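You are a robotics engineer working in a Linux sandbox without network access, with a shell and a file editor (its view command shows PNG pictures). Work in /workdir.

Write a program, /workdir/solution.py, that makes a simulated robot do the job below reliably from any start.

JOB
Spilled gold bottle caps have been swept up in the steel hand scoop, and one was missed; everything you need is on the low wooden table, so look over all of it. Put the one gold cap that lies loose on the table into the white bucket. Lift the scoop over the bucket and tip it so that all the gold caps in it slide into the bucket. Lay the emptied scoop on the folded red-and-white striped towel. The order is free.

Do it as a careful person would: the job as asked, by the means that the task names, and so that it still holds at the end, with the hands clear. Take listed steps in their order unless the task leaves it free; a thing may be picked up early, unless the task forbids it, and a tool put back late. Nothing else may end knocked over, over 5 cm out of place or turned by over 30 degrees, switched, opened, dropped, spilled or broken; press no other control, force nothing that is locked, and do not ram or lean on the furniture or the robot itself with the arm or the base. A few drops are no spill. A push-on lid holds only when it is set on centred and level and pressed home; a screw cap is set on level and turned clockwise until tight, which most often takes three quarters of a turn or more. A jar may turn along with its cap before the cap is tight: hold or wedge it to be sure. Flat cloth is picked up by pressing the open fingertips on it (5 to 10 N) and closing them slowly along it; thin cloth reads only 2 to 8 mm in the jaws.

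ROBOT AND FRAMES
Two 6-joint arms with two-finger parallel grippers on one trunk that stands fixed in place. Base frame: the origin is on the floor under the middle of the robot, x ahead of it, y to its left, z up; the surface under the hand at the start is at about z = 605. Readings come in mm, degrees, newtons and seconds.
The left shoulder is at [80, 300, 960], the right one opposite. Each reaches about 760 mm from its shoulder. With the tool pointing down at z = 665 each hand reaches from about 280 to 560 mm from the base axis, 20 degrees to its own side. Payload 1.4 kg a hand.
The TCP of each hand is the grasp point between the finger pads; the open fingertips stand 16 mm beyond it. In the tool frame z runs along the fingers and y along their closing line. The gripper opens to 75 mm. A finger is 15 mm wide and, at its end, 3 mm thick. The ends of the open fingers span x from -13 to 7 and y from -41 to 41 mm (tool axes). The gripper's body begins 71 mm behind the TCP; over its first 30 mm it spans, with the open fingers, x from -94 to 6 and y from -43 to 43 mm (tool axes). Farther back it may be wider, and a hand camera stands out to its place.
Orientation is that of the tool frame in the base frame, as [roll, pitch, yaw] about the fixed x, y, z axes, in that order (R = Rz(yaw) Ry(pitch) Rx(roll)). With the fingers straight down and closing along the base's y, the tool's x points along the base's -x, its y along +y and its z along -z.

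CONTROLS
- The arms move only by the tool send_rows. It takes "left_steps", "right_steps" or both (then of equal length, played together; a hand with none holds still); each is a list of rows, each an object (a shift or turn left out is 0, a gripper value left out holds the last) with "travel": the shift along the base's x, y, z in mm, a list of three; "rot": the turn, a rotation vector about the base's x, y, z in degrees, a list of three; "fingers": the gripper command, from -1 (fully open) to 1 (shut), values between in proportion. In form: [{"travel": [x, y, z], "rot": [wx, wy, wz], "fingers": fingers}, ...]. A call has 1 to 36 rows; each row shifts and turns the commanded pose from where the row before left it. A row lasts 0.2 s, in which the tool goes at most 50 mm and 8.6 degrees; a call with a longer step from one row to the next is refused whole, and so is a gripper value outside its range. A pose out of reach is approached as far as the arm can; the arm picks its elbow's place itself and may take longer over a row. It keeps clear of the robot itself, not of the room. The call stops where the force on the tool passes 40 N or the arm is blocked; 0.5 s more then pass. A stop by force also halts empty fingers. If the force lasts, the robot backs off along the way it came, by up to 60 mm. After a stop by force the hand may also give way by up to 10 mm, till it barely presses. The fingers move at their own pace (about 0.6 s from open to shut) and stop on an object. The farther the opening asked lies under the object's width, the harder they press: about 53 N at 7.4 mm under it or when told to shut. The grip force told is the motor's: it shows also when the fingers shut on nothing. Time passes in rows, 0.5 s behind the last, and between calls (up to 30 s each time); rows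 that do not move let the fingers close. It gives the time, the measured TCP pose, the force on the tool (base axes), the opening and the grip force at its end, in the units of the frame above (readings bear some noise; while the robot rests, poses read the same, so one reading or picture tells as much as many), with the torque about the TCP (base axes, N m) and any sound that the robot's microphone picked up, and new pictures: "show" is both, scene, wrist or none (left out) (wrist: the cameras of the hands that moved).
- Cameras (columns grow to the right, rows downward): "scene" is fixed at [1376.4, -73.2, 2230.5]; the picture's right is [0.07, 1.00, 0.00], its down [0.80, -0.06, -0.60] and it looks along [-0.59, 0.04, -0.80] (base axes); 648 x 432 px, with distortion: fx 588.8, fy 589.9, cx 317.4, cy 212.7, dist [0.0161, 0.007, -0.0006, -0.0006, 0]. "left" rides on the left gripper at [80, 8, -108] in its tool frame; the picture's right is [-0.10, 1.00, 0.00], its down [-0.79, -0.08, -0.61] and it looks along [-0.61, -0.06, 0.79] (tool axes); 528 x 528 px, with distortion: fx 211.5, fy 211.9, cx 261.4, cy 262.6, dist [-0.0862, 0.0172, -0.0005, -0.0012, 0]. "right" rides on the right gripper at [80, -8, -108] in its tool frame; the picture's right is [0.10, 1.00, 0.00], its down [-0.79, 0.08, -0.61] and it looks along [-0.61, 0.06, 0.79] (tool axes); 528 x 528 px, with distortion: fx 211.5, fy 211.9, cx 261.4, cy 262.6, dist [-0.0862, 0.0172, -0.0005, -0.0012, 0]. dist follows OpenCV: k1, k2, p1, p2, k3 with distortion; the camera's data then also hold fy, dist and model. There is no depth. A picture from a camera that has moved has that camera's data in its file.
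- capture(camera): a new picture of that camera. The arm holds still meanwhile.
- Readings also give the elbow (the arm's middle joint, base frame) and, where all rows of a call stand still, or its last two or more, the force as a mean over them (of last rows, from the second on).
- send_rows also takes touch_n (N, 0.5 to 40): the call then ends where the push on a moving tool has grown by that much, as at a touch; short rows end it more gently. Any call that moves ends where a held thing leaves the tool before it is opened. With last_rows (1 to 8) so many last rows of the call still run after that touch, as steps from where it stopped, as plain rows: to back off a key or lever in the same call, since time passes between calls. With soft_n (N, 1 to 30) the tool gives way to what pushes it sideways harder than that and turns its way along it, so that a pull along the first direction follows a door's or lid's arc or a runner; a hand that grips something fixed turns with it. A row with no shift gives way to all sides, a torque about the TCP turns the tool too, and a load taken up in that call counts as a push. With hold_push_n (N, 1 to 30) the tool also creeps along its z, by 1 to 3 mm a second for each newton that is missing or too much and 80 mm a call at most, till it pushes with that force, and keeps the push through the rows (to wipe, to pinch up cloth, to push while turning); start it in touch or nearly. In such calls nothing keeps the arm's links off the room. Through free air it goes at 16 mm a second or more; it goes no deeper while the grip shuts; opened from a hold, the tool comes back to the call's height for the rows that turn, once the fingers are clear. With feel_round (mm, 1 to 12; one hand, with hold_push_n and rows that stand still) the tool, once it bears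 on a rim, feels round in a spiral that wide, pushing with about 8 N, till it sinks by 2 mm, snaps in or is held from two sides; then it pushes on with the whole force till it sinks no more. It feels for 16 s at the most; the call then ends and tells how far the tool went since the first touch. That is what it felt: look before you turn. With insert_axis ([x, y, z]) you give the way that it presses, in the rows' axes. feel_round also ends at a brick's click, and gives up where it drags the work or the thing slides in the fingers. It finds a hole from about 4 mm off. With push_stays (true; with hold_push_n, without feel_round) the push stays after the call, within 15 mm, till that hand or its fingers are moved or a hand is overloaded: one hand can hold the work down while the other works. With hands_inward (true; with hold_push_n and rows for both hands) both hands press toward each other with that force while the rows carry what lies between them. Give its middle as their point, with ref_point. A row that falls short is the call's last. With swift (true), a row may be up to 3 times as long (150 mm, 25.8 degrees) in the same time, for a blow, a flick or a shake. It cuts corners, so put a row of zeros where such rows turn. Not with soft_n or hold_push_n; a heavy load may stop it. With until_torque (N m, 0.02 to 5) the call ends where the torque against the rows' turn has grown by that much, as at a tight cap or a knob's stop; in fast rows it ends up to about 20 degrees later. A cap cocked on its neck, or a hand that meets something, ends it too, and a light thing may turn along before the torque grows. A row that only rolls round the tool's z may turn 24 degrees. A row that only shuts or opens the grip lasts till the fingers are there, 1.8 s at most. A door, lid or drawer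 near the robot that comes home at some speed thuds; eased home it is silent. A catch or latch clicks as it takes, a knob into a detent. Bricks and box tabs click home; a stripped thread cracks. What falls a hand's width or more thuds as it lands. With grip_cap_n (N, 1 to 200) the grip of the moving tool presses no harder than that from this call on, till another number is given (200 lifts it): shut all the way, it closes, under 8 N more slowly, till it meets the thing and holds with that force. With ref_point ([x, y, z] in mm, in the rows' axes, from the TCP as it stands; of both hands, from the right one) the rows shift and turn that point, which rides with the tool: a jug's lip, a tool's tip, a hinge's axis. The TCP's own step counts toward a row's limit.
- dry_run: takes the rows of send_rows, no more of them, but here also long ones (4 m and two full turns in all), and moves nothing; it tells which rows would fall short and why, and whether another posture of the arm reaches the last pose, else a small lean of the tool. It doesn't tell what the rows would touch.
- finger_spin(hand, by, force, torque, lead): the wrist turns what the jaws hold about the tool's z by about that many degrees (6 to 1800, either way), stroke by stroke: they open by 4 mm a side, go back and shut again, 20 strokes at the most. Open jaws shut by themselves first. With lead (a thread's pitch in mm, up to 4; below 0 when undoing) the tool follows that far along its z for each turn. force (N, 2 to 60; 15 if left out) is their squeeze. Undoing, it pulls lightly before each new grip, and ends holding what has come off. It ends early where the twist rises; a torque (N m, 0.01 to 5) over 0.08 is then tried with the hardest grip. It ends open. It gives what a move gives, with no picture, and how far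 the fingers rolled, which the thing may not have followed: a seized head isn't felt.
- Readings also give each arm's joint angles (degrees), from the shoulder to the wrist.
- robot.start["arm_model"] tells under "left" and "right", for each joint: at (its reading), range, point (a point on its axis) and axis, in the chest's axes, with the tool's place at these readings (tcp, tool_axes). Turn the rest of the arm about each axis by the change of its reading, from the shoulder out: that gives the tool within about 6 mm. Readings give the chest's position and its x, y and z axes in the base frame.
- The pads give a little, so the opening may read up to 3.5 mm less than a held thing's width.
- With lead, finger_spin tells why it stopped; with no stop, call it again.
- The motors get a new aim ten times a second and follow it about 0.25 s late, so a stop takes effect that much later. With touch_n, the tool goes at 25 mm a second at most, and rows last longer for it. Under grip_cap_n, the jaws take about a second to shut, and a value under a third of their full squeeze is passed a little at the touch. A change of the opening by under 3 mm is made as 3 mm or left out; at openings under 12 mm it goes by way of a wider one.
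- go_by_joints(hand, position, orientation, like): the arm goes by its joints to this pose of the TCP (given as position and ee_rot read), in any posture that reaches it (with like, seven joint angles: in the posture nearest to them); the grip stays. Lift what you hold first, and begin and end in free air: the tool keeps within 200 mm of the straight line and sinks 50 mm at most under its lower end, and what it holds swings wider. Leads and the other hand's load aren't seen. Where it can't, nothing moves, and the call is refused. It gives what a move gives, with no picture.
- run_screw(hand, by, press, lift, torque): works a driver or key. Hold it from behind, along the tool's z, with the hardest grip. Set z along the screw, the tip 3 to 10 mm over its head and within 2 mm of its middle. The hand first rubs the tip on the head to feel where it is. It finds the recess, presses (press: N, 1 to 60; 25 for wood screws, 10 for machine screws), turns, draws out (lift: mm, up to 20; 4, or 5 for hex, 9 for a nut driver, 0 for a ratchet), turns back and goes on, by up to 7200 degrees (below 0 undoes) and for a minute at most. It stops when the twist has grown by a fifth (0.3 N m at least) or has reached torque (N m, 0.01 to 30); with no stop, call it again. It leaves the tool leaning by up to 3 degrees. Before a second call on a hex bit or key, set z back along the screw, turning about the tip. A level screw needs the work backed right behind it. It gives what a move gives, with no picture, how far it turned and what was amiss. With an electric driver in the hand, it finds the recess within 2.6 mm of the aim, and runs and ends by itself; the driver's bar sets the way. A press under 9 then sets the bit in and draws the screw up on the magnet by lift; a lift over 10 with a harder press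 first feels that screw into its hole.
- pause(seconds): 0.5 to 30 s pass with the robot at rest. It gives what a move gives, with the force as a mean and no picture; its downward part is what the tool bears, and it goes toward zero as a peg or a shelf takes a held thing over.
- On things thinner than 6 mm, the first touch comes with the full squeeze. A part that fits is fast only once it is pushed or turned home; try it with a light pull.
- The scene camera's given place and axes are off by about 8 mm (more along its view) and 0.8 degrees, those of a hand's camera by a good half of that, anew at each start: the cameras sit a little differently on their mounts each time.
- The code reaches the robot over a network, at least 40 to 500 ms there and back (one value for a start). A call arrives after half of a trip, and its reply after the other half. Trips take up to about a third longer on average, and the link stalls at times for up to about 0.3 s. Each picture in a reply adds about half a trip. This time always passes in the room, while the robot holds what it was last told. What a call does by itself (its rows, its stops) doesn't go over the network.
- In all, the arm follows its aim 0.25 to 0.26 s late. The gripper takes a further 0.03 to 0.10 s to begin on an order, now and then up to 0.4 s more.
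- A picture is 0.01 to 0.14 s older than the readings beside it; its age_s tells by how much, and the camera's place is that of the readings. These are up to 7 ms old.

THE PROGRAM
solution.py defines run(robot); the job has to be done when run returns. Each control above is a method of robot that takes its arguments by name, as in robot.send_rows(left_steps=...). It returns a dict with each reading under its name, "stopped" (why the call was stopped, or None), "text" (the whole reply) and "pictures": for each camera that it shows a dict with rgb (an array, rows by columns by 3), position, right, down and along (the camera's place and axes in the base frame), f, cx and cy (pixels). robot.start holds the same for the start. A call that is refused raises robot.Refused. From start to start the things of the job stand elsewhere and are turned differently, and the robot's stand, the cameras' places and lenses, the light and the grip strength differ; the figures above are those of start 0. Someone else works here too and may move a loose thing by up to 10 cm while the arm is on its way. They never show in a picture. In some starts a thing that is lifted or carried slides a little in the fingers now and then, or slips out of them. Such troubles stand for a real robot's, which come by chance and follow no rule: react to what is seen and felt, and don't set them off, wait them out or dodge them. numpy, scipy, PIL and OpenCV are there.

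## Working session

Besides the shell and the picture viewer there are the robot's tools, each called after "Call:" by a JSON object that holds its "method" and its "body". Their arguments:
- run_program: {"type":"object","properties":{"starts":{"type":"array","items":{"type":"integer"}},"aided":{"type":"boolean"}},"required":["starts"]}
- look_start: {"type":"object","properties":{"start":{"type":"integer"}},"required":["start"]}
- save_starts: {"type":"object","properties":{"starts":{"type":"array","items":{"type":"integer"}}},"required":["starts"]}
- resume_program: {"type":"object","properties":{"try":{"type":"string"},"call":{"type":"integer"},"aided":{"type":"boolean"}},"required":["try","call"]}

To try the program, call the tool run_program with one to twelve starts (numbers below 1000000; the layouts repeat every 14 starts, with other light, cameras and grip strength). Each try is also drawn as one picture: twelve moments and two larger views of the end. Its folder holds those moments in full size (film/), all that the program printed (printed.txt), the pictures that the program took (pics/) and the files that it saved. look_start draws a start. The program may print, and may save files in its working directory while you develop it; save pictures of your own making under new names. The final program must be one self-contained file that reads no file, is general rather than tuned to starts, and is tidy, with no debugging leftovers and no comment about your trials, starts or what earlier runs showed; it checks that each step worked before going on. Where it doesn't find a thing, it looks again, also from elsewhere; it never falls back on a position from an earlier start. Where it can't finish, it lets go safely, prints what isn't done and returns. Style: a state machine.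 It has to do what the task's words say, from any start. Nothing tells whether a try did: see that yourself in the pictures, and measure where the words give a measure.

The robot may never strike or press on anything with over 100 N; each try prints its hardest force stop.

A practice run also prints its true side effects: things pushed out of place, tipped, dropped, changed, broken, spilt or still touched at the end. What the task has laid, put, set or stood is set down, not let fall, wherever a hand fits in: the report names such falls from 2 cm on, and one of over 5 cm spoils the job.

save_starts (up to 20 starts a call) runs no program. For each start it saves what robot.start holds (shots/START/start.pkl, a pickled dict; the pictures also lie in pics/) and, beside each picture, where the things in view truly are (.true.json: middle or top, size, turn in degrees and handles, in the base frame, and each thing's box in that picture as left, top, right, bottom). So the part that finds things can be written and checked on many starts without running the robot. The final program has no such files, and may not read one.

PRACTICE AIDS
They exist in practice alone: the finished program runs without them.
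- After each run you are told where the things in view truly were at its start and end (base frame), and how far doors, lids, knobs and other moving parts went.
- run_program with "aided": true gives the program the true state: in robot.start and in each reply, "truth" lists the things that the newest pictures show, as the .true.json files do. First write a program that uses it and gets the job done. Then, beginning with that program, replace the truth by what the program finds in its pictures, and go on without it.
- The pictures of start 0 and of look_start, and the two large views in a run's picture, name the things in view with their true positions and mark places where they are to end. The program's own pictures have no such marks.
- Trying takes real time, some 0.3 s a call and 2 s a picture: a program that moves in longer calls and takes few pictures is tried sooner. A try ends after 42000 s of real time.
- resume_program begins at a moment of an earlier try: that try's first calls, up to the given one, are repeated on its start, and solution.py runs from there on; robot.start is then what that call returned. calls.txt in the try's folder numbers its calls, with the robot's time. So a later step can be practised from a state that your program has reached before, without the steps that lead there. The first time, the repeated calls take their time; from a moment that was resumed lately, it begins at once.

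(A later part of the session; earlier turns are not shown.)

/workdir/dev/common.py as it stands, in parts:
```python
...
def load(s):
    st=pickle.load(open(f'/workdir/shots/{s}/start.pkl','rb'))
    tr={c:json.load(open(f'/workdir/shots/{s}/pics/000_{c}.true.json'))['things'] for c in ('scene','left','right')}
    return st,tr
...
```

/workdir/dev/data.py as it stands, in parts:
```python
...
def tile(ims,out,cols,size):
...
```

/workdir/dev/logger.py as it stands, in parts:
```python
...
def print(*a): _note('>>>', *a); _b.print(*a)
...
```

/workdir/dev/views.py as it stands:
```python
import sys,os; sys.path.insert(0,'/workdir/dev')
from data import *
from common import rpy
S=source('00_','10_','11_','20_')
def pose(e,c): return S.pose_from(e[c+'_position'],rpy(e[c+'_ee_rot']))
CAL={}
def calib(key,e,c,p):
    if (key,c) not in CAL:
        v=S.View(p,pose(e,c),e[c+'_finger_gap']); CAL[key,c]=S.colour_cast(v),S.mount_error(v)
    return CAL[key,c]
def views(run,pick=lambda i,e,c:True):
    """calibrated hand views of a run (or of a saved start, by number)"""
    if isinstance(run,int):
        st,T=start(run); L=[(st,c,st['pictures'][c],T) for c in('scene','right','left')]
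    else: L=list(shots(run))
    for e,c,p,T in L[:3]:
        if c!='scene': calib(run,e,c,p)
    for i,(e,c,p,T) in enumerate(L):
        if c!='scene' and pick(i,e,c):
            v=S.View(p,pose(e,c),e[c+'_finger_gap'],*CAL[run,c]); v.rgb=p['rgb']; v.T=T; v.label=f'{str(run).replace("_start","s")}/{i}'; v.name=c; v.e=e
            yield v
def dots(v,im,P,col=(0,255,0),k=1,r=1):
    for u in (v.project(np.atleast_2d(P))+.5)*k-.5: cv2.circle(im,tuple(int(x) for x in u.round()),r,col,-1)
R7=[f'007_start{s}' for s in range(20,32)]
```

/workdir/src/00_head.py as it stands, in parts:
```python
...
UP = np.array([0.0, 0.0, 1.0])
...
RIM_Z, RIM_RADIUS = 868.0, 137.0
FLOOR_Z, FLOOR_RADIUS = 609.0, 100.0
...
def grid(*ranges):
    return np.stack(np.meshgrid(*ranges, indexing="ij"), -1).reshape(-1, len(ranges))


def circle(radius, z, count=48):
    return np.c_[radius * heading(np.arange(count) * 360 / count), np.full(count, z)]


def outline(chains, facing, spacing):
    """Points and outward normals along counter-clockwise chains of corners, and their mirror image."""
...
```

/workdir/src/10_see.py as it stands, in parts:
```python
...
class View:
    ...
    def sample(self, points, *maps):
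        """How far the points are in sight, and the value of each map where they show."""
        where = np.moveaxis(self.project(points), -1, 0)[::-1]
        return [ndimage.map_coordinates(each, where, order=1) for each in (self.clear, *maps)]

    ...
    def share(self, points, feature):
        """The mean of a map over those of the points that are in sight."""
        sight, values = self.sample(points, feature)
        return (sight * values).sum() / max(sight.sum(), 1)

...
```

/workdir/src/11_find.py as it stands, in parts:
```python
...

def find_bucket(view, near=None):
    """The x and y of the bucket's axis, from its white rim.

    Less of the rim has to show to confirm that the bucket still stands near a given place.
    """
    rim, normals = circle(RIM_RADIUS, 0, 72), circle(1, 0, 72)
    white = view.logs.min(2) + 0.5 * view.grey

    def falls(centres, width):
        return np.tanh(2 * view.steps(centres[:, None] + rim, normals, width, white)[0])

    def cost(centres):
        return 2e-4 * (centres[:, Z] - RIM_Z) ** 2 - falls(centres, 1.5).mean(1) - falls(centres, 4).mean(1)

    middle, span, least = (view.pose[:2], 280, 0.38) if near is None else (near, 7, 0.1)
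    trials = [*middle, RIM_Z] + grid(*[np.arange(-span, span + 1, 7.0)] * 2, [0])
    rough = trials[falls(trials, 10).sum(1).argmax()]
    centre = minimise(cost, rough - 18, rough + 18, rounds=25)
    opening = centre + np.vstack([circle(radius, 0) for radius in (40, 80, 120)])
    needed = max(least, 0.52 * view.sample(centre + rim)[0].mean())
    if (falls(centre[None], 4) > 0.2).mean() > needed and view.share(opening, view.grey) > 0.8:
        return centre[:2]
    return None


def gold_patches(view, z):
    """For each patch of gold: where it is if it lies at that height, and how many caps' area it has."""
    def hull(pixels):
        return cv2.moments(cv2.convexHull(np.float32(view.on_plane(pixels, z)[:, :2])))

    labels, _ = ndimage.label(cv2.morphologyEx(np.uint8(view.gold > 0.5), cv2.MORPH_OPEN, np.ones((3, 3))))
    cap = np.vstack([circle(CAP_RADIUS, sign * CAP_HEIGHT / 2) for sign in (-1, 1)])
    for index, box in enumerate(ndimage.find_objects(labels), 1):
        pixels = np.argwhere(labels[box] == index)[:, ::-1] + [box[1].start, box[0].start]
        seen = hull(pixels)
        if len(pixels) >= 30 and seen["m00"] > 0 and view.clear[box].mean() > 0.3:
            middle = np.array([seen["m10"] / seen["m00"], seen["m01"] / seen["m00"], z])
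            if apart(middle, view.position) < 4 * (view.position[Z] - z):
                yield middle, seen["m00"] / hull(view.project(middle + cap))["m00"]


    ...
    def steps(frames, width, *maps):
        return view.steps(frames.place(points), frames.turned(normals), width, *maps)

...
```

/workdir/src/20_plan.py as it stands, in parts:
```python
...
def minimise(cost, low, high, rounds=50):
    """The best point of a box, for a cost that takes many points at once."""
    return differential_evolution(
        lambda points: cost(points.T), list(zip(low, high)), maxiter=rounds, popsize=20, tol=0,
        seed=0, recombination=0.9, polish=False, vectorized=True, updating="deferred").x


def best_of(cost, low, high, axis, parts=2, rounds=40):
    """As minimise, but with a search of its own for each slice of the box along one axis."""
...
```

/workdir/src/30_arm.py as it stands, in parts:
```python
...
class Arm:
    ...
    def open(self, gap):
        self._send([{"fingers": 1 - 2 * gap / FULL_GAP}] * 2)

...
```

View /tmp/a.png

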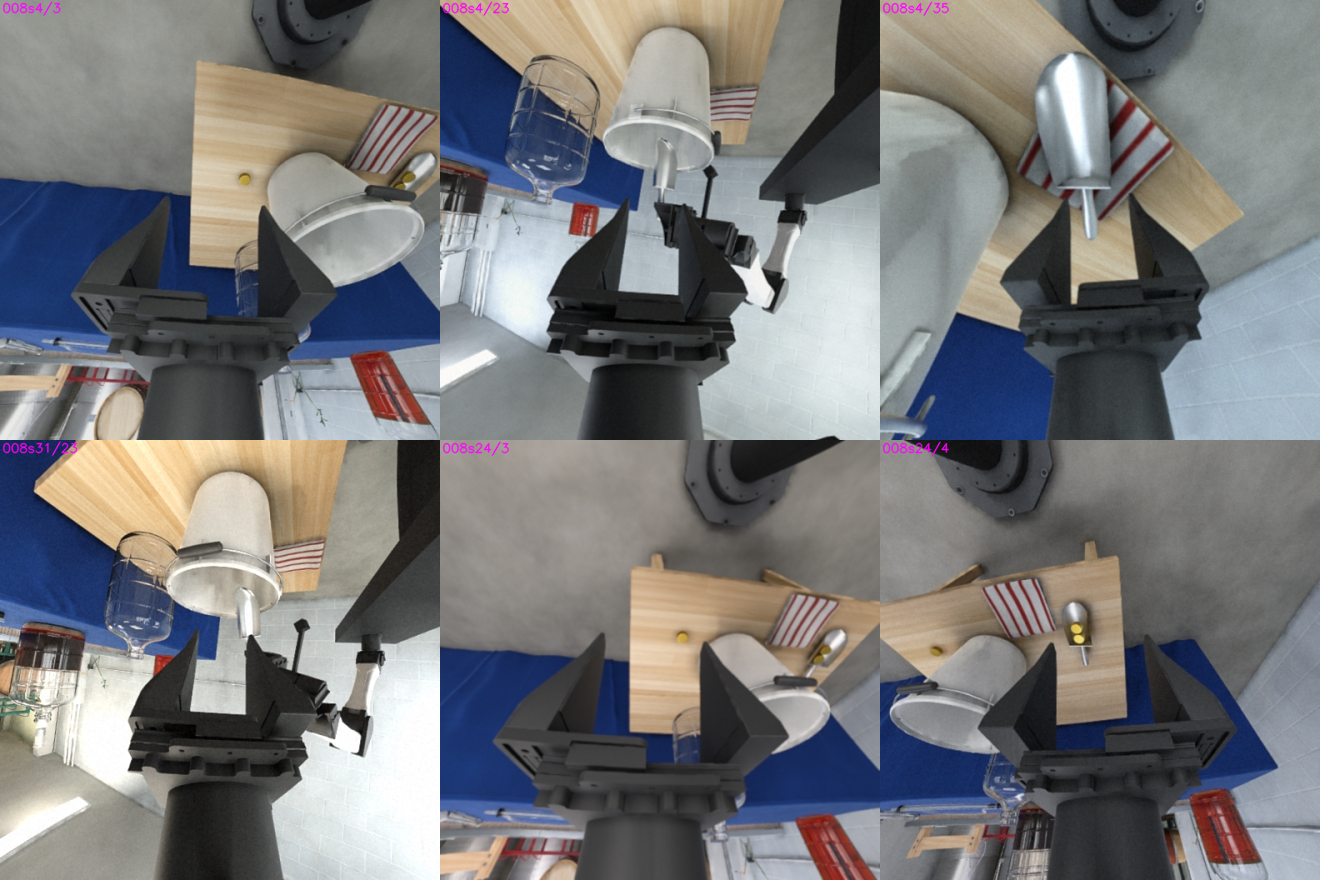

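```bash
cd /workdir && python - <<'E'
import re
p='src/11_find.py'; s=open(p).read()
a=s.index('def find_bucket'); b=s.index('def gold_patches')
s=s[:a]+'''def find_bucket(view):
    """The x and y of the white bucket's axis, from its outline.

    The outline runs along the foot where the outer wall faces the camera, and along the rim elsewhere.
    """
    rim, foot, outward = circle(RIM_RADIUS, RIM_Z), circle(FLOOR_RADIUS, FLOOR_Z), circle(1, 0)
    wall_normals = outward - UP * (RIM_RADIUS - FLOOR_RADIUS) / (RIM_Z - FLOOR_Z)
    white = view.logs.min(2) + 0.5 * view.grey

    def edge(places):
        facing = ((view.position - places[:, None] - rim) * wall_normals).sum(2, keepdims=True) > 0
        return places[:, None] + np.where(facing, foot, rim)

    def falls(places, pixels):
        points = edge(places)
        width = pixels * np.linalg.norm(points - view.position, axis=2, keepdims=True) / view.focal[X]
        return np.tanh(2 * view.steps(points, outward, width, white)[0])

    def cost(places):
        return 1e-4 * places[:, Z] ** 2 - falls(places, 1.5).mean(1) - falls(places, 4).mean(1)

    trials = view.pose[:3] * [1, 1, 0] + grid(*[np.arange(-450, 451, 7.5)] * 2, [0])
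    rough = trials[falls(trials, 9).sum(1).argmax()]
    place = minimise(cost, rough - 20, rough + 20, rounds=25)[None]
    sharp, in_sight = (falls(place, 5) > 0.2).mean(), view.sample(edge(place))[0].mean()
    opening = place + np.vstack([circle(radius, RIM_Z) for radius in (40, 80, 120)])
    DEBUG[:] = place[0], sharp, in_sight, view.share(opening, view.grey), falls(place, 5).mean()
    found = sharp > max(0.38, 0.6 * in_sight) and view.share(opening, view.grey) > 0.8
    return place[0, :2] if found else None
DEBUG=[]

'''+s[b:]
open(p,'w').write(s)
E
cat > dev/t_bucket.py <<'E'
import sys,time; sys.path.insert(0,'/workdir/dev')
from views import *
from multiprocessing import Pool
def f(r):
    out=[]
    for v in views(r):
        if v.pose[2]>850:
            t=time.time(); x=S.find_bucket(v); d=S.DEBUG
            out.append((v.label,v.name[0],v.pose.round(),round(v.gap),(d[0]-[*v.T['bucket']['centre'][:2],0]).round(),*np.round(d[1:],2),x is not None,time.time()-t))
    return out
with Pool() as p: R=sum(p.map(f,sys.argv[1:] or R7+['008_start4','008_start24','008_start31']),[])
pickle.dump(R,open('/tmp/bk.pkl','wb'))
E
time python dev/t_bucket.py; python - <<'E'
import pickle,numpy as np
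np.set_printoptions(precision=0,suppress=True)
R=pickle.load(open('/tmp/bk.pkl','rb')); print(len(R),np.mean([r[-1] for r in R]))
R=[r for r in R if r[3]>26]
ok=[np.linalg.norm(r[4][:2])<55 for r in R]
print('true found',sum(o and r[-2] for o,r in zip(ok,R)),'true rejected',sum(o and not r[-2] for o,r in zip(ok,R)),'false found',sum(not o and r[-2] for o,r in zip(ok,R)),'false rej',sum(not o and not r[-2] for o,r in zip(ok,R)))
for o,r in zip(ok,R):
    if not o or not r[-2] or r[5]<0.5: print(*r[:-1])
E
```

```text
352 0.24073976616967807
true found 241 true rejected 5 false found 1 false rej 8
007s20/1 r [ 396. -297.  884.    1.   -0.    0.] 75 [-13.  -3.   0.] 0.46 0.46 1.0 0.45 True
007s20/11 r [540. -83. 927. 146. -22.  -3.] 32 [-2. -6.  1.] 0.48 0.62 0.89 0.34 True
007s20/19 r [540. -79. 923. 146. -23.  -2.] 42 [-2. -6.  1.] 0.46 0.6 1.0 0.34 True
007s20/34 r [ 331. -332.  960.    0.    5.   -0.] 42 [-19.  -1.   2.] 0.46 0.65 0.96 0.43 True
007s21/2 l [397. 300. 884.   0.  -0.  -0.] 75 [-9.  8. -2.] 0.48 0.52 1.0 0.47 True
007s22/1 r [ 396. -302.  884.    0.   -0.   -0.] 75 [-16.  -2.   0.] 0.48 0.48 1.0 0.47 True
007s22/11 r [540. -80. 929. 145. -23.  -3.] 32 [-4. -5.  2.] 0.46 0.62 0.89 0.32 True
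007s22/19 r [541. -82. 925. 146. -23.  -2.] 42 [-3. -6.  2.] 0.44 0.59 1.0 0.32 True
007s22/34 r [ 329. -331.  960.    0.    4.   -0.] 42 [-21.  -1.   2.] 0.46 0.67 0.86 0.45 True
007s23/1 r [ 397. -303.  885.   -0.   -0.   -0.] 75 [-3. -7.  3.] 0.46 0.5 1.0 0.45 True
007s23/12 r [ 586. -129.  864.  138.  -21.   -3.] 32 [ 0. -1.  3.] 0.38 0.67 0.92 0.28 False
007s23/19 r [ 579. -130.  921.  138.  -20.   -1.] 42 [ 1. -2.  4.] 0.46 0.62 1.0 0.33 True
007s23/34 r [ 329. -330.  954.    1.    4.    0.] 42 [ -1. -10.   2.] 0.48 0.61 0.74 0.4 False
007s24/1 r [ 399. -303.  885.   -0.    1.   -0.] 75 [ 7. -3.  5.] 0.42 0.44 1.0 0.4 True
007s24/11 r [574. -94. 937.  80.  10. -18.] 32 [105.  80.   0.] 0.4 0.75 0.97 0.32 False
007s24/12 r [621. -60. 871. 141. -13. -17.] 32 [ 48.  46. -16.] 0.33 0.67 1.0 0.24 False
007s24/34 r [ 322. -334.  942.    1.    3.    2.] 42 [ 10. -12.   3.] 0.4 0.56 0.87 0.34 True
007s27/19 r [539. -79. 923. 146. -23.  -2.] 42 [5. 7. 8.] 0.44 0.65 1.0 0.37 True
007s28/1 r [ 398. -301.  885.    0.    0.   -0.] 75 [ 3. -8.  8.] 0.46 0.48 1.0 0.45 True
007s28/19 r [572. -71. 931. 145. -17.  -6.] 42 [2. 5. 8.] 0.48 0.65 1.0 0.36 True
007s29/1 r [ 397. -300.  884.    1.   -0.   -0.] 75 [-22.   1.   1.] 0.48 0.48 1.0 0.47 True
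007s29/19 r [ 533. -135.  925.  141.  -22.   -2.] 42 [-4. -2. -1.] 0.48 0.62 1.0 0.37 True
007s31/1 r [ 397. -303.  884.    0.    0.   -0.] 75 [ -0. -15.  -2.] 0.46 0.5 1.0 0.43 True
007s31/19 r [ 543. -166.  925.  137.  -23.   -1.] 42 [ 8. -1.  7.] 0.4 0.64 1.0 0.32 True
008s4/12 r [541. -89. 921. 146. -22.  -1.] 43 [ 4. -9.  4.] 0.48 0.6 1.0 0.35 True
008s24/1 r [ 399. -303.  885.   -0.    1.   -0.] 75 [ 7. -3.  5.] 0.42 0.44 1.0 0.4 True
008s24/3 r [ 330. -330.  958.   -0.    4.   -0.] 75 [ 13. -19.  10.] 0.44 0.44 1.0 0.4 True
008s24/8 r [ 330. -330.  959.    0.    5.   -0.] 75 [ 13. -18.   9.] 0.44 0.44 1.0 0.4 True
008s24/29 r [ 330. -130.  963.   31.   -4.    0.] 62 [185. 133.   0.] 0.31 0.36 0.0 0.24 False
008s24/30 l [332. 132. 959. -32.  -5.   0.] 75 [-16.  10.  -0.] 0.35 0.35 0.0 0.34 False
008s24/33 r [ 469. -351.  943.   74.    1.   -0.] 62 [  13. -237.    1.] 0.33 0.77 0.26 0.24 False
008s24/34 l [471. 351. 941. -74.   0.   0.] 75 [6. 1. 0.] 0.4 0.4 0.0 0.38 False
008s24/44 r [ 333. -130.  958.   32.   -5.    0.] 62 [190. 129.  -2.] 0.31 0.35 0.0 0.25 False
008s24/46 r [ 470. -351.  944.   74.    1.   -0.] 62 [  39. -229.  -12.] 0.31 0.77 0.19 0.22 False
008s24/73 r [ 332. -134.  961.   31.   -4.    0.] 62 [186. 129.   1.] 0.31 0.36 0.0 0.25 False
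008s24/74 l [332. 132. 959. -31.  -5.   0.] 62 [-17.  10.  -0.] 0.35 0.35 0.0 0.35 False
008s24/77 r [ 470. -351.  943.   74.    1.   -1.] 62 [  13. -237.    1.] 0.31 0.77 0.26 0.23 False
008s24/78 l [472. 353. 940. -74.   0.   1.] 62 [-230.  114.   -0.] 0.44 0.56 1.0 0.29 True
008s31/1 r [ 397. -303.  884.    0.    0.   -0.] 75 [ -0. -15.  -2.] 0.46 0.5 1.0 0.43 True
008s31/11 r [ 545. -168.  929.  137.  -23.   -2.] 32 [7. 1. 7.] 0.46 0.65 0.89 0.34 True
008s31/12 r [ 550. -165.  924.  138.  -23.   -1.] 42 [8. 0. 6.] 0.4 0.62 1.0 0.27 True
real	0m58.009s
user	1m36.061s
sys	0m5.577s
```

```bash
cd /workdir && sed -i 's|        width = pixels \* np.linalg.norm(points - view.position, axis=2, keepdims=True) / view.focal\[X\]|        width = pixels * np.maximum(np.linalg.norm(points - view.position, axis=2, keepdims=True) / 250, 1)|' src/11_find.py && python dev/t_bucket.py; cat > /tmp/b.py <<'E'
import pickle,numpy as np
np.set_printoptions(precision=0,suppress=True)
R=pickle.load(open('/tmp/bk.pkl','rb')); print(len(R),np.mean([r[-1] for r in R]))
R=[r for r in R if r[3]>26]
ok=[np.linalg.norm(r[4][:2])<55 for r in R]
print('true found',sum(o and r[-2] for o,r in zip(ok,R)),'true rejected',sum(o and not r[-2] for o,r in zip(ok,R)),'false found',sum(not o and r[-2] for o,r in zip(ok,R)),'false rej',sum(not o and not r[-2] for o,r in zip(ok,R)))
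for o,r in zip(ok,R):
    if r[2][2]>900 and (not o or not r[-2] or r[8]<0.4): print(*r[:-1])
E
python /tmp/b.py
```

```text
352 0.23895135454156183
true found 239 true rejected 8 false found 0 false rej 8
007s20/11 r [540. -83. 927. 146. -22.  -3.] 32 [-2. -6.  1.] 0.5 0.62 0.89 0.36 True
007s20/19 r [540. -79. 923. 146. -23.  -2.] 42 [-2. -6.  1.] 0.48 0.6 1.0 0.34 True
007s21/11 r [456. -48. 935.  88.   3.  -3.] 32 [-6.  2.  5.] 0.54 0.76 0.9 0.36 True
007s21/34 r [ 327. -332.  957.    1.    3.    1.] 42 [9. 9. 7.] 0.5 0.73 0.77 0.42 False
007s22/11 r [540. -80. 929. 145. -23.  -3.] 32 [-4. -5.  2.] 0.46 0.62 0.89 0.32 True
007s22/19 r [541. -82. 925. 146. -23.  -2.] 42 [-3. -6.  2.] 0.44 0.59 1.0 0.32 True
007s23/11 r [ 493. -137.  938.   72.    3.   -2.] 32 [-7. -5.  1.] 0.56 0.76 0.88 0.35 True
007s23/19 r [ 579. -130.  921.  138.  -20.   -1.] 42 [ 1. -2.  4.] 0.46 0.62 1.0 0.33 True
007s23/34 r [ 329. -330.  954.    1.    4.    0.] 42 [ -1. -10.   2.] 0.52 0.61 0.75 0.43 False
007s24/11 r [574. -94. 937.  80.  10. -18.] 32 [107.  80.  -1.] 0.38 0.75 0.98 0.31 False
007s24/19 r [608. -67. 908. 141. -13. -17.] 42 [13. 17. 13.] 0.54 0.65 1.0 0.38 True
007s24/34 r [ 322. -334.  942.    1.    3.    2.] 42 [ 11. -12.   3.] 0.42 0.56 0.87 0.38 True
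007s25/19 r [575. -70. 925. 145. -17.  -6.] 42 [ 3. -3.  4.] 0.46 0.67 1.0 0.36 True
007s26/11 r [508. -78. 937.  64.  12.  -5.] 31 [2. 7. 8.] 0.54 0.79 0.87 0.39 True
007s26/12 r [505. -82. 929.  74.   8.  -6.] 31 [1. 6. 6.] 0.44 0.79 0.87 0.3 False
007s27/3 r [461. -73. 952.  29.  14.   0.] 75 [-1.  4. 15.] 0.58 0.83 1.0 0.39 True
007s27/19 r [539. -79. 923. 146. -23.  -2.] 42 [5. 7. 8.] 0.48 0.65 1.0 0.37 True
007s27/34 r [ 329. -331.  959.    0.    4.   -0.] 42 [23. -1.  3.] 0.52 0.81 1.0 0.37 True
007s28/12 r [494. -91. 925.  74.   5.  -3.] 31 [-3.  1.  7.] 0.52 0.77 0.9 0.34 True
007s28/19 r [572. -71. 931. 145. -17.  -6.] 42 [2. 5. 8.] 0.5 0.65 1.0 0.36 True
007s29/11 r [ 536. -132.  929.  141.  -22.   -3.] 32 [-4. -2.  0.] 0.5 0.65 0.89 0.39 True
007s29/19 r [ 533. -135.  925.  141.  -22.   -2.] 42 [-4. -2. -1.] 0.48 0.62 1.0 0.38 True
007s30/10 r [464. -27. 952.  34.  19.   0.] 31 [-2. -2.  3.] 0.6 0.83 0.88 0.38 True
007s30/11 r [452. -48. 934.  85.   3.  -2.] 31 [-1. -4.  5.] 0.42 0.68 0.89 0.27 True
007s30/19 r [534. -19. 929. 152. -19.  -3.] 42 [ 3. -2.  5.] 0.5 0.62 1.0 0.36 True
007s31/19 r [ 543. -166.  925.  137.  -23.   -1.] 42 [ 8. -1.  7.] 0.44 0.64 1.0 0.32 True
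008s4/11 r [533. -88. 927. 146. -22.  -1.] 32 [ 2. -8.  3.] 0.46 0.65 0.9 0.34 True
008s4/12 r [541. -89. 921. 146. -22.  -1.] 43 [  4. -10.   4.] 0.48 0.6 1.0 0.33 True
008s24/19 r [607. -50. 930. 143. -10. -20.] 31 [ 7. 13. 17.] 0.52 0.69 1.0 0.36 True
008s24/29 r [ 330. -130.  963.   31.   -4.    0.] 62 [186. 149.  -1.] 0.29 0.42 0.0 0.2 False
008s24/30 l [332. 132. 959. -32.  -5.   0.] 75 [-17.  10.  -0.] 0.35 0.35 0.0 0.35 False
008s24/33 r [ 469. -351.  943.   74.    1.   -0.] 62 [  13. -240.    1.] 0.31 0.77 0.27 0.22 False
008s24/34 l [471. 351. 941. -74.   0.   0.] 75 [6. 1. 0.] 0.4 0.4 0.0 0.38 False
008s24/44 r [ 333. -130.  958.   32.   -5.    0.] 62 [191. 129.  -2.] 0.29 0.35 0.0 0.23 False
008s24/46 r [ 470. -351.  944.   74.    1.   -0.] 62 [  39. -227.  -13.] 0.25 0.79 0.19 0.2 False
008s24/73 r [ 332. -134.  961.   31.   -4.    0.] 62 [186. 128.   1.] 0.31 0.35 0.0 0.24 False
008s24/74 l [332. 132. 959. -31.  -5.   0.] 62 [-17.  11.   0.] 0.35 0.35 0.0 0.35 False
008s24/77 r [ 470. -351.  943.   74.    1.   -1.] 62 [  38. -227.  -13.] 0.25 0.77 0.19 0.19 False
008s24/78 l [472. 353. 940. -74.   0.   1.] 62 [ 4. -4. -4.] 0.33 0.35 0.0 0.32 False
008s31/11 r [ 545. -168.  929.  137.  -23.   -2.] 32 [7. 1. 7.] 0.44 0.65 0.89 0.34 True
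008s31/12 r [ 550. -165.  924.  138.  -23.   -1.] 42 [ 8. -1.  6.] 0.4 0.62 1.0 0.29 True
```

```bash
cd /workdir && cat > /tmp/a.py <<'E'
import sys; sys.path.insert(0,'dev')
from views import *
ims=[]
for run,ids in (('008_start4',(11,)),('008_start31',(11,)),('007_start24',(11,)),('007_start22',(11,)),('007_start27',(3,)),('007_start30',(10,))):
    for v in views(run,lambda i,e,c:i in ids):
        S.find_bucket(v); pl=S.DEBUG[0]; im=v.rgb.copy()
        white=v.logs.min(2)+.5*v.grey
        P=pl+S.circle(137,868); f=np.tanh(2*v.steps(P,S.circle(1,0),5,white)[0])
        dots(v,im,P[f>.2],(0,255,0),r=2); dots(v,im,P[f<=.2],(255,0,0),r=2)
        ims.append((v.label,im))
tile(ims,'/tmp/a.png',3,480)
E
python /tmp/a.py
```

```text
(no output)
```

View /tmp/a.png

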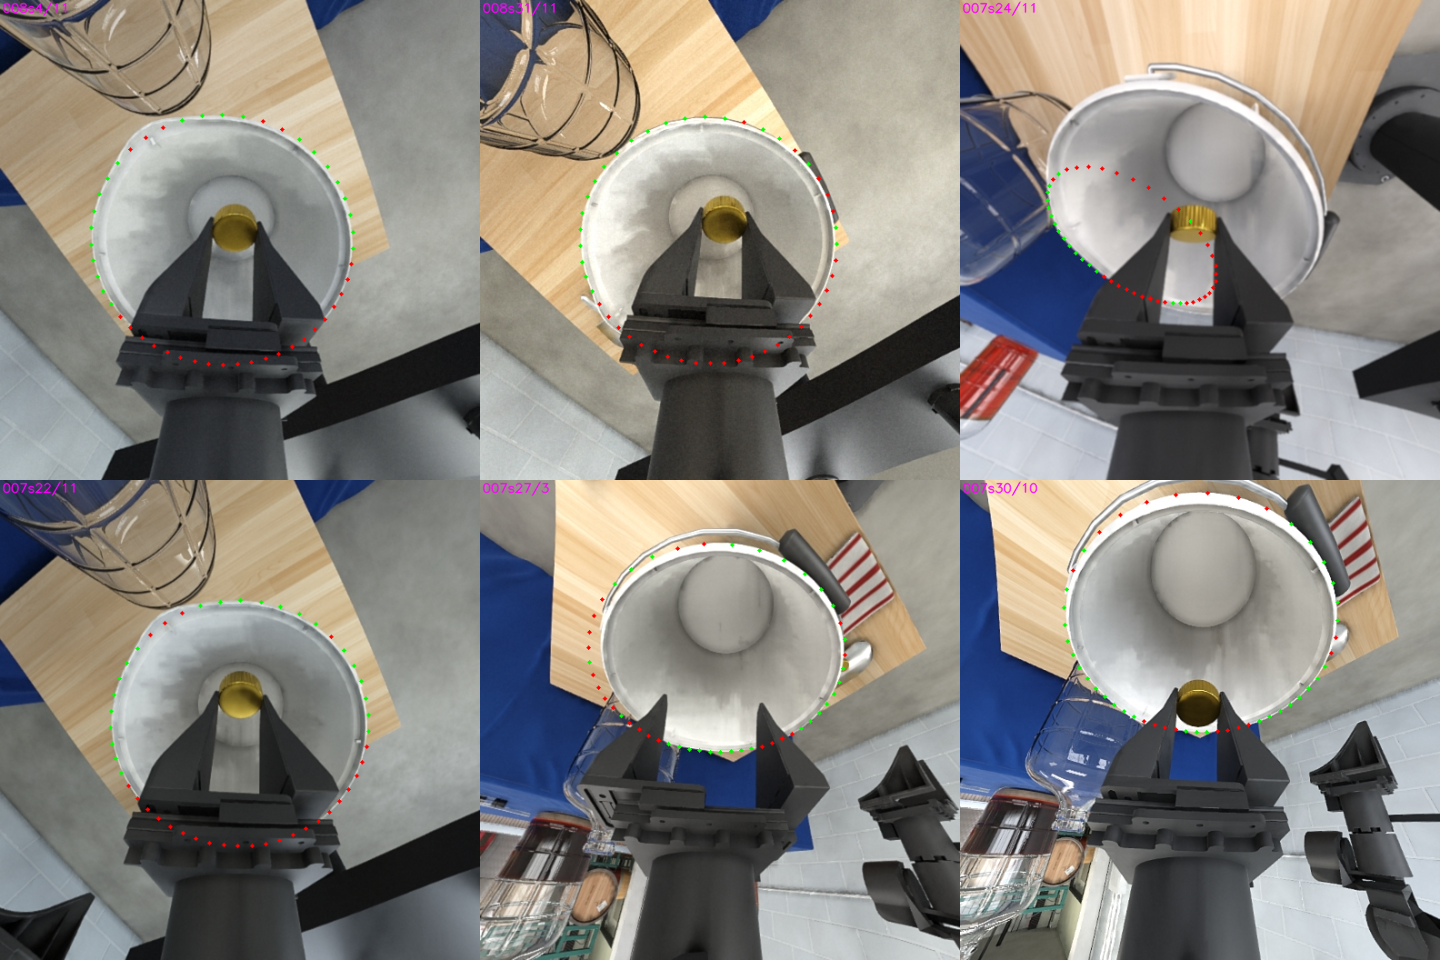

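```bash
cd /workdir && python - <<'E'
p='src/11_find.py'; s=open(p).read()
a=s.index('    def falls(places, pixels)'); b=s.index('DEBUG=[]')
s=s[:a]+'''    def falls(places, *widths):
        points = edge(places)
        scale = np.maximum(np.linalg.norm(points - view.position, axis=2, keepdims=True) / 300, 1)
        return np.tanh([3 * view.steps(points, outward, scale * width, white)[0] for width in widths])

    def cost(places):
        return 1e-4 * (places[:, Z] - 5) ** 2 - falls(places, 1.5, 4, 10).sum(0).mean(1)

    trials = view.pose[:3] * [1, 1, 0] + grid(*[np.arange(-450, 451, 12.5)] * 2, [6])
    rough = trials[falls(trials, 12, 30).sum((0, 2)).argmax()]
    place = minimise(cost, rough - 24, rough + 24, rounds=30)[None]
    sharp, in_sight = (falls(place, 4, 10).max(0) > 0.3).mean(), view.sample(edge(place))[0].mean()
    body = place + np.vstack([circle(radius, z) for radius in (45, 90) for z in (FLOOR_Z, RIM_Z)])
    DEBUG[:] = place[0], sharp, in_sight, view.share(body, view.grey), falls(place, 5).mean()
    found = sharp > max(0.4, 0.65 * in_sight) and view.share(body, view.grey) > 0.7
    return place[0, :2] if found else None
'''+s[b:]
open(p,'w').write(s)
E
python dev/t_bucket.py; sed -i 's/r\[8\]<0.4/r[5]<0.47 or r[5]<0.78*r[6] or r[7]<0.8/' /tmp/b.py; python /tmp/b.py
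```

```text
352 0.19941348243843426
true found 236 true rejected 14 false found 2 false rej 3
007s20/11 r [540. -83. 927. 146. -22.  -3.] 32 [-2. -6.  1.] 0.56 0.62 0.6 0.39 False
007s22/11 r [540. -80. 929. 145. -23.  -3.] 32 [-4. -5.  2.] 0.54 0.62 0.66 0.35 False
007s22/34 r [ 329. -331.  960.    0.    4.   -0.] 42 [-21.  -2.   1.] 0.48 0.67 0.91 0.46 True
007s24/11 r [574. -94. 937.  80.  10. -18.] 32 [77. 46. 15.] 0.46 0.71 0.98 0.34 False
007s24/34 r [ 322. -334.  942.    1.    3.    2.] 42 [  9. -13.   5.] 0.44 0.56 0.96 0.4 True
007s26/34 r [ 313. -339.  958.    1.    1.    3.] 41 [-2. -6. 13.] 0.6 0.77 0.91 0.53 True
007s27/11 r [541. -80. 928. 146. -23.  -3.] 32 [6. 9. 7.] 0.6 0.67 0.71 0.46 True
007s29/11 r [ 536. -132.  929.  141.  -22.   -3.] 32 [-4. -2.  0.] 0.54 0.65 0.71 0.41 True
007s29/41 l [331. 329. 958.   0.   5.   0.] 50 [-55.  -0.   0.] 0.65 0.65 1.0 0.64 True
007s30/29 r [ 330. -330.  958.    1.    4.   -0.] 42 [  3. -19.  -5.] 0.58 0.81 1.0 0.54 True
007s30/34 r [ 329. -330.  958.    1.    4.   -0.] 42 [  1. -22.  -3.] 0.58 0.81 1.0 0.52 True
008s4/11 r [533. -88. 927. 146. -22.  -1.] 32 [ 3. -8.  3.] 0.58 0.65 0.71 0.39 True
008s24/3 r [ 330. -330.  958.   -0.    4.   -0.] 75 [ 13. -11.   6.] 0.46 0.46 1.0 0.4 True
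008s24/8 r [ 330. -330.  959.    0.    5.   -0.] 75 [ 12. -14.   7.] 0.44 0.44 1.0 0.41 True
008s24/29 r [ 330. -130.  963.   31.   -4.    0.] 62 [13. 19. -7.] 0.27 0.27 1.0 0.27 False
008s24/30 l [332. 132. 959. -32.  -5.   0.] 75 [-278.   89.    3.] 0.4 0.77 0.63 0.24 False
008s24/33 r [ 469. -351.  943.   74.    1.   -0.] 62 [ 13. -13.   1.] 0.29 0.29 1.0 0.28 False
008s24/34 l [471. 351. 941. -74.   0.   0.] 75 [ 3. -0. -1.] 0.4 0.4 1.0 0.39 False
008s24/44 r [ 333. -130.  958.   32.   -5.    0.] 62 [ 9. 16.  0.] 0.27 0.27 1.0 0.26 False
008s24/46 r [ 470. -351.  944.   74.    1.   -0.] 62 [ 14. -11.  -1.] 0.29 0.29 1.0 0.29 False
008s24/73 r [ 332. -134.  961.   31.   -4.    0.] 62 [ 8. 13.  2.] 0.27 0.27 1.0 0.26 False
008s24/74 l [332. 132. 959. -31.  -5.   0.] 62 [-290.   59.   -3.] 0.42 0.83 0.67 0.24 False
008s24/77 r [ 470. -351.  943.   74.    1.   -1.] 62 [ 14. -14.   4.] 0.29 0.29 1.0 0.29 False
008s24/78 l [472. 353. 940. -74.   0.   1.] 62 [-238.  133.  -10.] 0.48 0.54 0.78 0.26 True
008s31/11 r [ 545. -168.  929.  137.  -23.   -2.] 32 [8. 2. 5.] 0.54 0.65 0.65 0.32 False
```

```bash
cd /workdir && sed -i 's/    white = view.logs.min(2) + 0.5 \* view.grey/    white = 0.6 * view.logs.min(2) + 0.4 * (view.grey - view.wood)/; s/view.share(body, view.grey) > 0.7/view.share(body, view.grey + view.gold) > 0.85/; s/in_sight, view.share(body, view.grey),/in_sight, view.share(body, view.grey + view.gold),/' src/11_find.py && python dev/t_bucket.py; sed -i 's/r\[7\]<0.8/r[7]<0.92/' /tmp/b.py; python /tmp/b.py
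```

```text
352 0.24812517111951654
true found 242 true rejected 9 false found 0 false rej 4
007s20/34 r [ 331. -332.  960.    0.    5.   -0.] 42 [-21.  -1.   2.] 0.48 0.62 0.99 0.44 True
007s22/34 r [ 329. -331.  960.    0.    4.   -0.] 42 [-21.  -2.   1.] 0.46 0.67 0.98 0.46 True
007s24/11 r [574. -94. 937.  80.  10. -18.] 32 [92. 52.  7.] 0.42 0.77 1.0 0.29 False
007s24/34 r [ 322. -334.  942.    1.    3.    2.] 42 [ 10. -12.   4.] 0.44 0.56 0.99 0.39 True
007s26/12 r [505. -82. 929.  74.   8.  -6.] 31 [1. 6. 6.] 0.6 0.79 0.99 0.32 True
007s26/34 r [ 313. -339.  958.    1.    1.    3.] 41 [-2. -7. 14.] 0.6 0.77 0.97 0.52 True
007s27/34 r [ 329. -331.  959.    0.    4.   -0.] 42 [ 16. -10.  21.] 0.6 0.81 1.0 0.56 True
007s30/29 r [ 330. -330.  958.    1.    4.   -0.] 42 [  3. -20.  -6.] 0.6 0.81 1.0 0.53 True
007s30/34 r [ 329. -330.  958.    1.    4.   -0.] 42 [  1. -21.  -4.] 0.54 0.81 1.0 0.5 True
008s4/17 l [449. -16. 955. -39.  19.  -0.] 75 [-14. -11.  20.] 0.62 0.83 0.95 0.53 True
008s24/3 r [ 330. -330.  958.   -0.    4.   -0.] 75 [ 12. -20.  11.] 0.44 0.44 1.0 0.41 True
008s24/8 r [ 330. -330.  959.    0.    5.   -0.] 75 [ 13. -13.   7.] 0.44 0.44 1.0 0.4 True
008s24/29 r [ 330. -130.  963.   31.   -4.    0.] 62 [11. 17. -3.] 0.27 0.27 1.0 0.25 False
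008s24/30 l [332. 132. 959. -32.  -5.   0.] 75 [-278.   89.    4.] 0.38 0.76 0.63 0.24 False
008s24/33 r [ 469. -351.  943.   74.    1.   -0.] 62 [ 13. -13.   2.] 0.29 0.29 1.0 0.28 False
008s24/34 l [471. 351. 941. -74.   0.   0.] 75 [ 3. -1. -0.] 0.4 0.4 1.0 0.39 False
008s24/44 r [ 333. -130.  958.   32.   -5.    0.] 62 [ 9. 16. -1.] 0.27 0.27 1.0 0.26 False
008s24/46 r [ 470. -351.  944.   74.    1.   -0.] 62 [ 14. -10.  -0.] 0.29 0.29 1.0 0.29 False
008s24/73 r [ 332. -134.  961.   31.   -4.    0.] 62 [ 9. 14.  2.] 0.27 0.27 1.0 0.26 False
008s24/74 l [332. 132. 959. -31.  -5.   0.] 62 [-278.   89.    3.] 0.4 0.77 0.64 0.22 False
008s24/77 r [ 470. -351.  943.   74.    1.   -1.] 62 [ 14. -14.   4.] 0.29 0.29 1.0 0.29 False
008s24/78 l [472. 353. 940. -74.   0.   1.] 62 [-238.  139.  -11.] 0.44 0.56 0.84 0.28 False
008s31/12 r [ 550. -165.  924.  138.  -23.   -1.] 42 [8. 1. 5.] 0.48 0.62 1.0 0.36 True
```

```bash
cd /workdir && cat > /tmp/a.py <<'E'
import sys; sys.path.insert(0,'dev')
from views import *
ims=[]
for run,ids in (('008_start4',(17,)),('007_start24',(11,)),('007_start27',(3,))):
    for v in views(run,lambda i,e,c:i in ids):
        S.find_bucket(v); pl=S.DEBUG[0]; im=v.rgb.copy(); print(v.label,S.DEBUG)
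        white=.6*v.logs.min(2)+.4*(v.grey-v.wood)
        dots(v,im,pl+S.circle(137,868),(0,255,0),r=2); dots(v,im,[*v.T['bucket']['centre'][:2],0]+S.circle(137,868),(255,0,0),r=2)
        ims.append((v.label,im)); ims.append(('',(white-2)*140))
tile(ims[::2]+ims[1::2],'/tmp/a.png',3,400)
E
python /tmp/a.py
```

```text
008s4/17 [array([485.6, -60.7,  19.9]), np.float64(0.625), np.float32(0.8333333), np.float64(0.9549869962401856), np.float64(0.5311063672985028)]
007s24/11 [array([692.2,   1.5,   7.3]), np.float64(0.4166666666666667), np.float32(0.7708333), np.float64(0.9994231300331892), np.float64(0.29310694891342365)]
007s27/3 [array([497.3, -40.7,   7.5]), np.float64(0.7916666666666666), np.float32(0.8333333), np.float64(0.9999999944480051), np.float64(0.485549792204164)]
```

View /tmp/a.png

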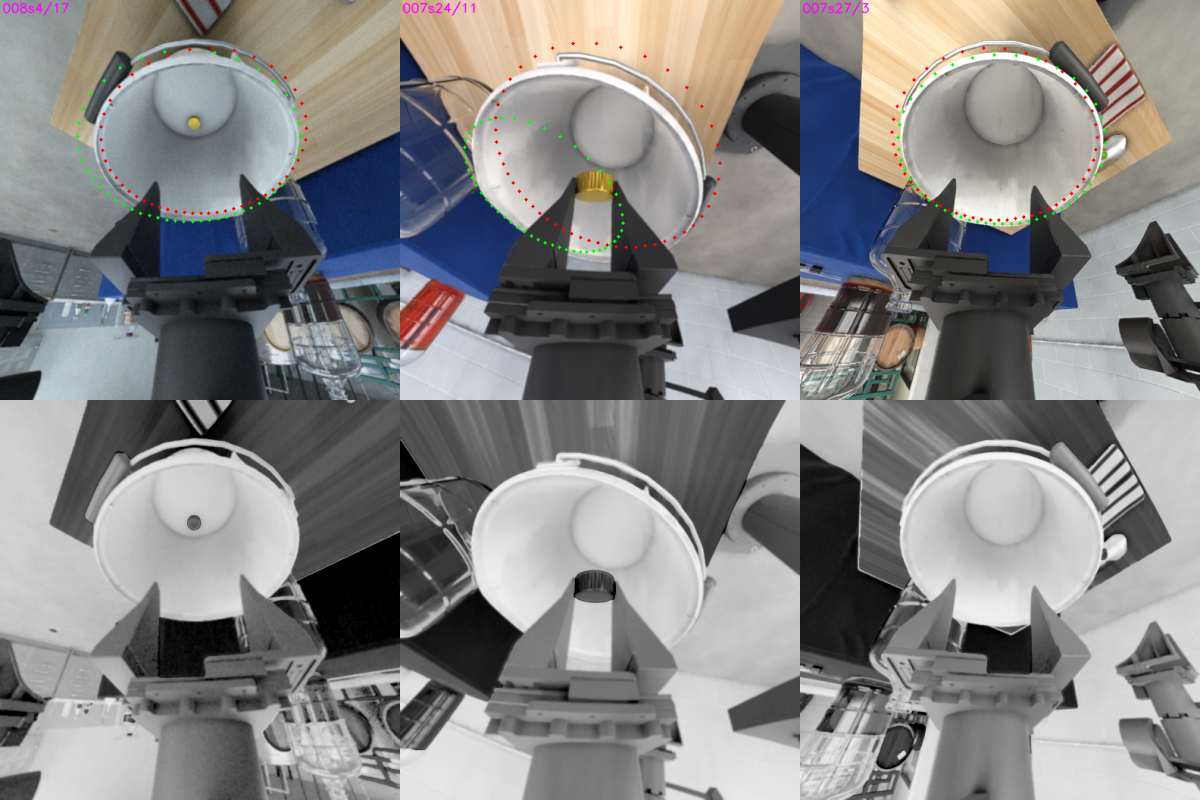

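```bash
cd /workdir && python - <<'E'
p='src/11_find.py'; s=open(p).read()
a=s.index('def find_bucket'); b=s.index('DEBUG=[]')
s=s[:a]+'''def find_bucket(view):
    """The x and y of the white bucket's axis, from its outline and its bright rim.

    The outline runs along the foot where the outer wall faces the camera, and along the rim elsewhere.
    """
    rim, foot, outward = circle(RIM_RADIUS, RIM_Z), circle(FLOOR_RADIUS, FLOOR_Z), circle(1, 0)
    wall_normals = outward - UP * (RIM_RADIUS - FLOOR_RADIUS) / (RIM_Z - FLOOR_Z)
    bright = view.logs.min(2)
    white = 0.7 * bright + 0.4 * (view.grey - view.wood)

    def edge(places):
        facing = ((view.position - places[:, None] - rim) * wall_normals).sum(2, keepdims=True) > 0
        return places[:, None] + np.where(facing, foot, rim)

    def falls(places, *widths):
        points = edge(places)
        scale = np.maximum(np.linalg.norm(points - view.position, axis=2, keepdims=True) / 300, 1)
        return np.tanh([3 * view.steps(points, outward, scale * width, white)[0] for width in widths])

    def cost(places):
        inner_edge = view.steps(places[:, None] + rim - 8 * outward, -outward, 3, bright)[0]
        return (3e-4 * (places[:, Z] - 5) ** 2
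                - (falls(places, 1.5, 4, 10).sum(0) + np.tanh(8 * inner_edge)).mean(1))

    trials = view.pose[:3] * [1, 1, 0] + grid(*[np.arange(-450, 451, 12.5)] * 2, [0, 18])
    rough = trials[falls(trials, 12, 30).sum((0, 2)).argmax()]
    place = best_of(cost, rough - 24, rough + 24, axis=Z, rounds=25)[None]
    sharp, in_sight = (falls(place, 4, 10).max(0) > 0.3).mean(), view.sample(edge(place))[0].mean()
    body = place + np.vstack([circle(radius, z) for radius in (45, 90) for z in (FLOOR_Z, RIM_Z)])
    DEBUG[:] = place[0], sharp, in_sight, view.share(body, view.grey + view.gold), falls(place, 5).mean()
    found = sharp > max(0.4, 0.65 * in_sight) and view.share(body, view.grey + view.gold) > 0.88
    return place[0, :2] if found else None
'''+s[b:]
open(p,'w').write(s)
E
python dev/t_bucket.py; cat >> /tmp/b.py <<'E'
print('from above')
E_=np.array([r[4] for r in R if r[-2] and 400<r[2][0] and abs(r[2][1])<170 and abs(r[2][3])<50]); print(len(E_),E_.mean(0),E_.std(0),abs(E_).max(0))
E_=np.array([r[4] for r in R if r[-2] and abs(r[2][3])>120 and r[2][2]>900]); print(len(E_),E_.mean(0),E_.std(0),abs(E_).max(0))
E
python /tmp/b.py | grep -v "008s24/[2-7][0-9]"
```

```text
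352 0.3817827112295411
true found 240 true rejected 11 false found 1 false rej 3
007s20/34 r [ 331. -332.  960.    0.    5.   -0.] 42 [-13.  -4.   3.] 0.48 0.65 1.0 0.43 True
007s21/34 r [ 327. -332.  957.    1.    3.    1.] 42 [10. 10.  3.] 0.46 0.75 0.96 0.42 False
007s22/34 r [ 329. -331.  960.    0.    4.   -0.] 42 [-22.   1.  -0.] 0.46 0.67 0.97 0.46 True
007s24/11 r [574. -94. 937.  80.  10. -18.] 32 [29. 14. 20.] 0.5 0.75 1.0 0.37 True
007s24/34 r [ 322. -334.  942.    1.    3.    2.] 42 [ 11. -12.   3.] 0.44 0.56 0.98 0.39 True
007s25/34 r [ 331. -330.  958.    1.    5.   -0.] 42 [-11. -24.   0.] 0.58 0.75 0.98 0.41 True
007s27/34 r [ 329. -331.  959.    0.    4.   -0.] 42 [15. -9. 19.] 0.6 0.81 1.0 0.55 True
007s29/41 l [331. 329. 958.   0.   5.   0.] 50 [-56.  -3.  -0.] 0.65 0.65 1.0 0.64 True
007s30/29 r [ 330. -330.  958.    1.    4.   -0.] 42 [  2. -20.  -3.] 0.56 0.77 1.0 0.5 True
007s30/34 r [ 329. -330.  958.    1.    4.   -0.] 42 [  3. -17.  -5.] 0.54 0.77 1.0 0.51 True
008s4/23 r [ 378. -333. 1051.   67.   48.    0.] 43 [-31.  -9.  -2.] 0.73 1.0 1.0 0.61 True
008s24/3 r [ 330. -330.  958.   -0.    4.   -0.] 75 [ 14. -12.   5.] 0.44 0.46 1.0 0.4 True
008s24/8 r [ 330. -330.  959.    0.    5.   -0.] 75 [ 14. -11.   5.] 0.44 0.44 1.0 0.4 True
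from above
70 [-1.  3.  7.] [8. 7. 7.] [22. 15. 18.]
22 [4. 1. 7.] [5. 8. 4.] [15. 17. 14.]
```

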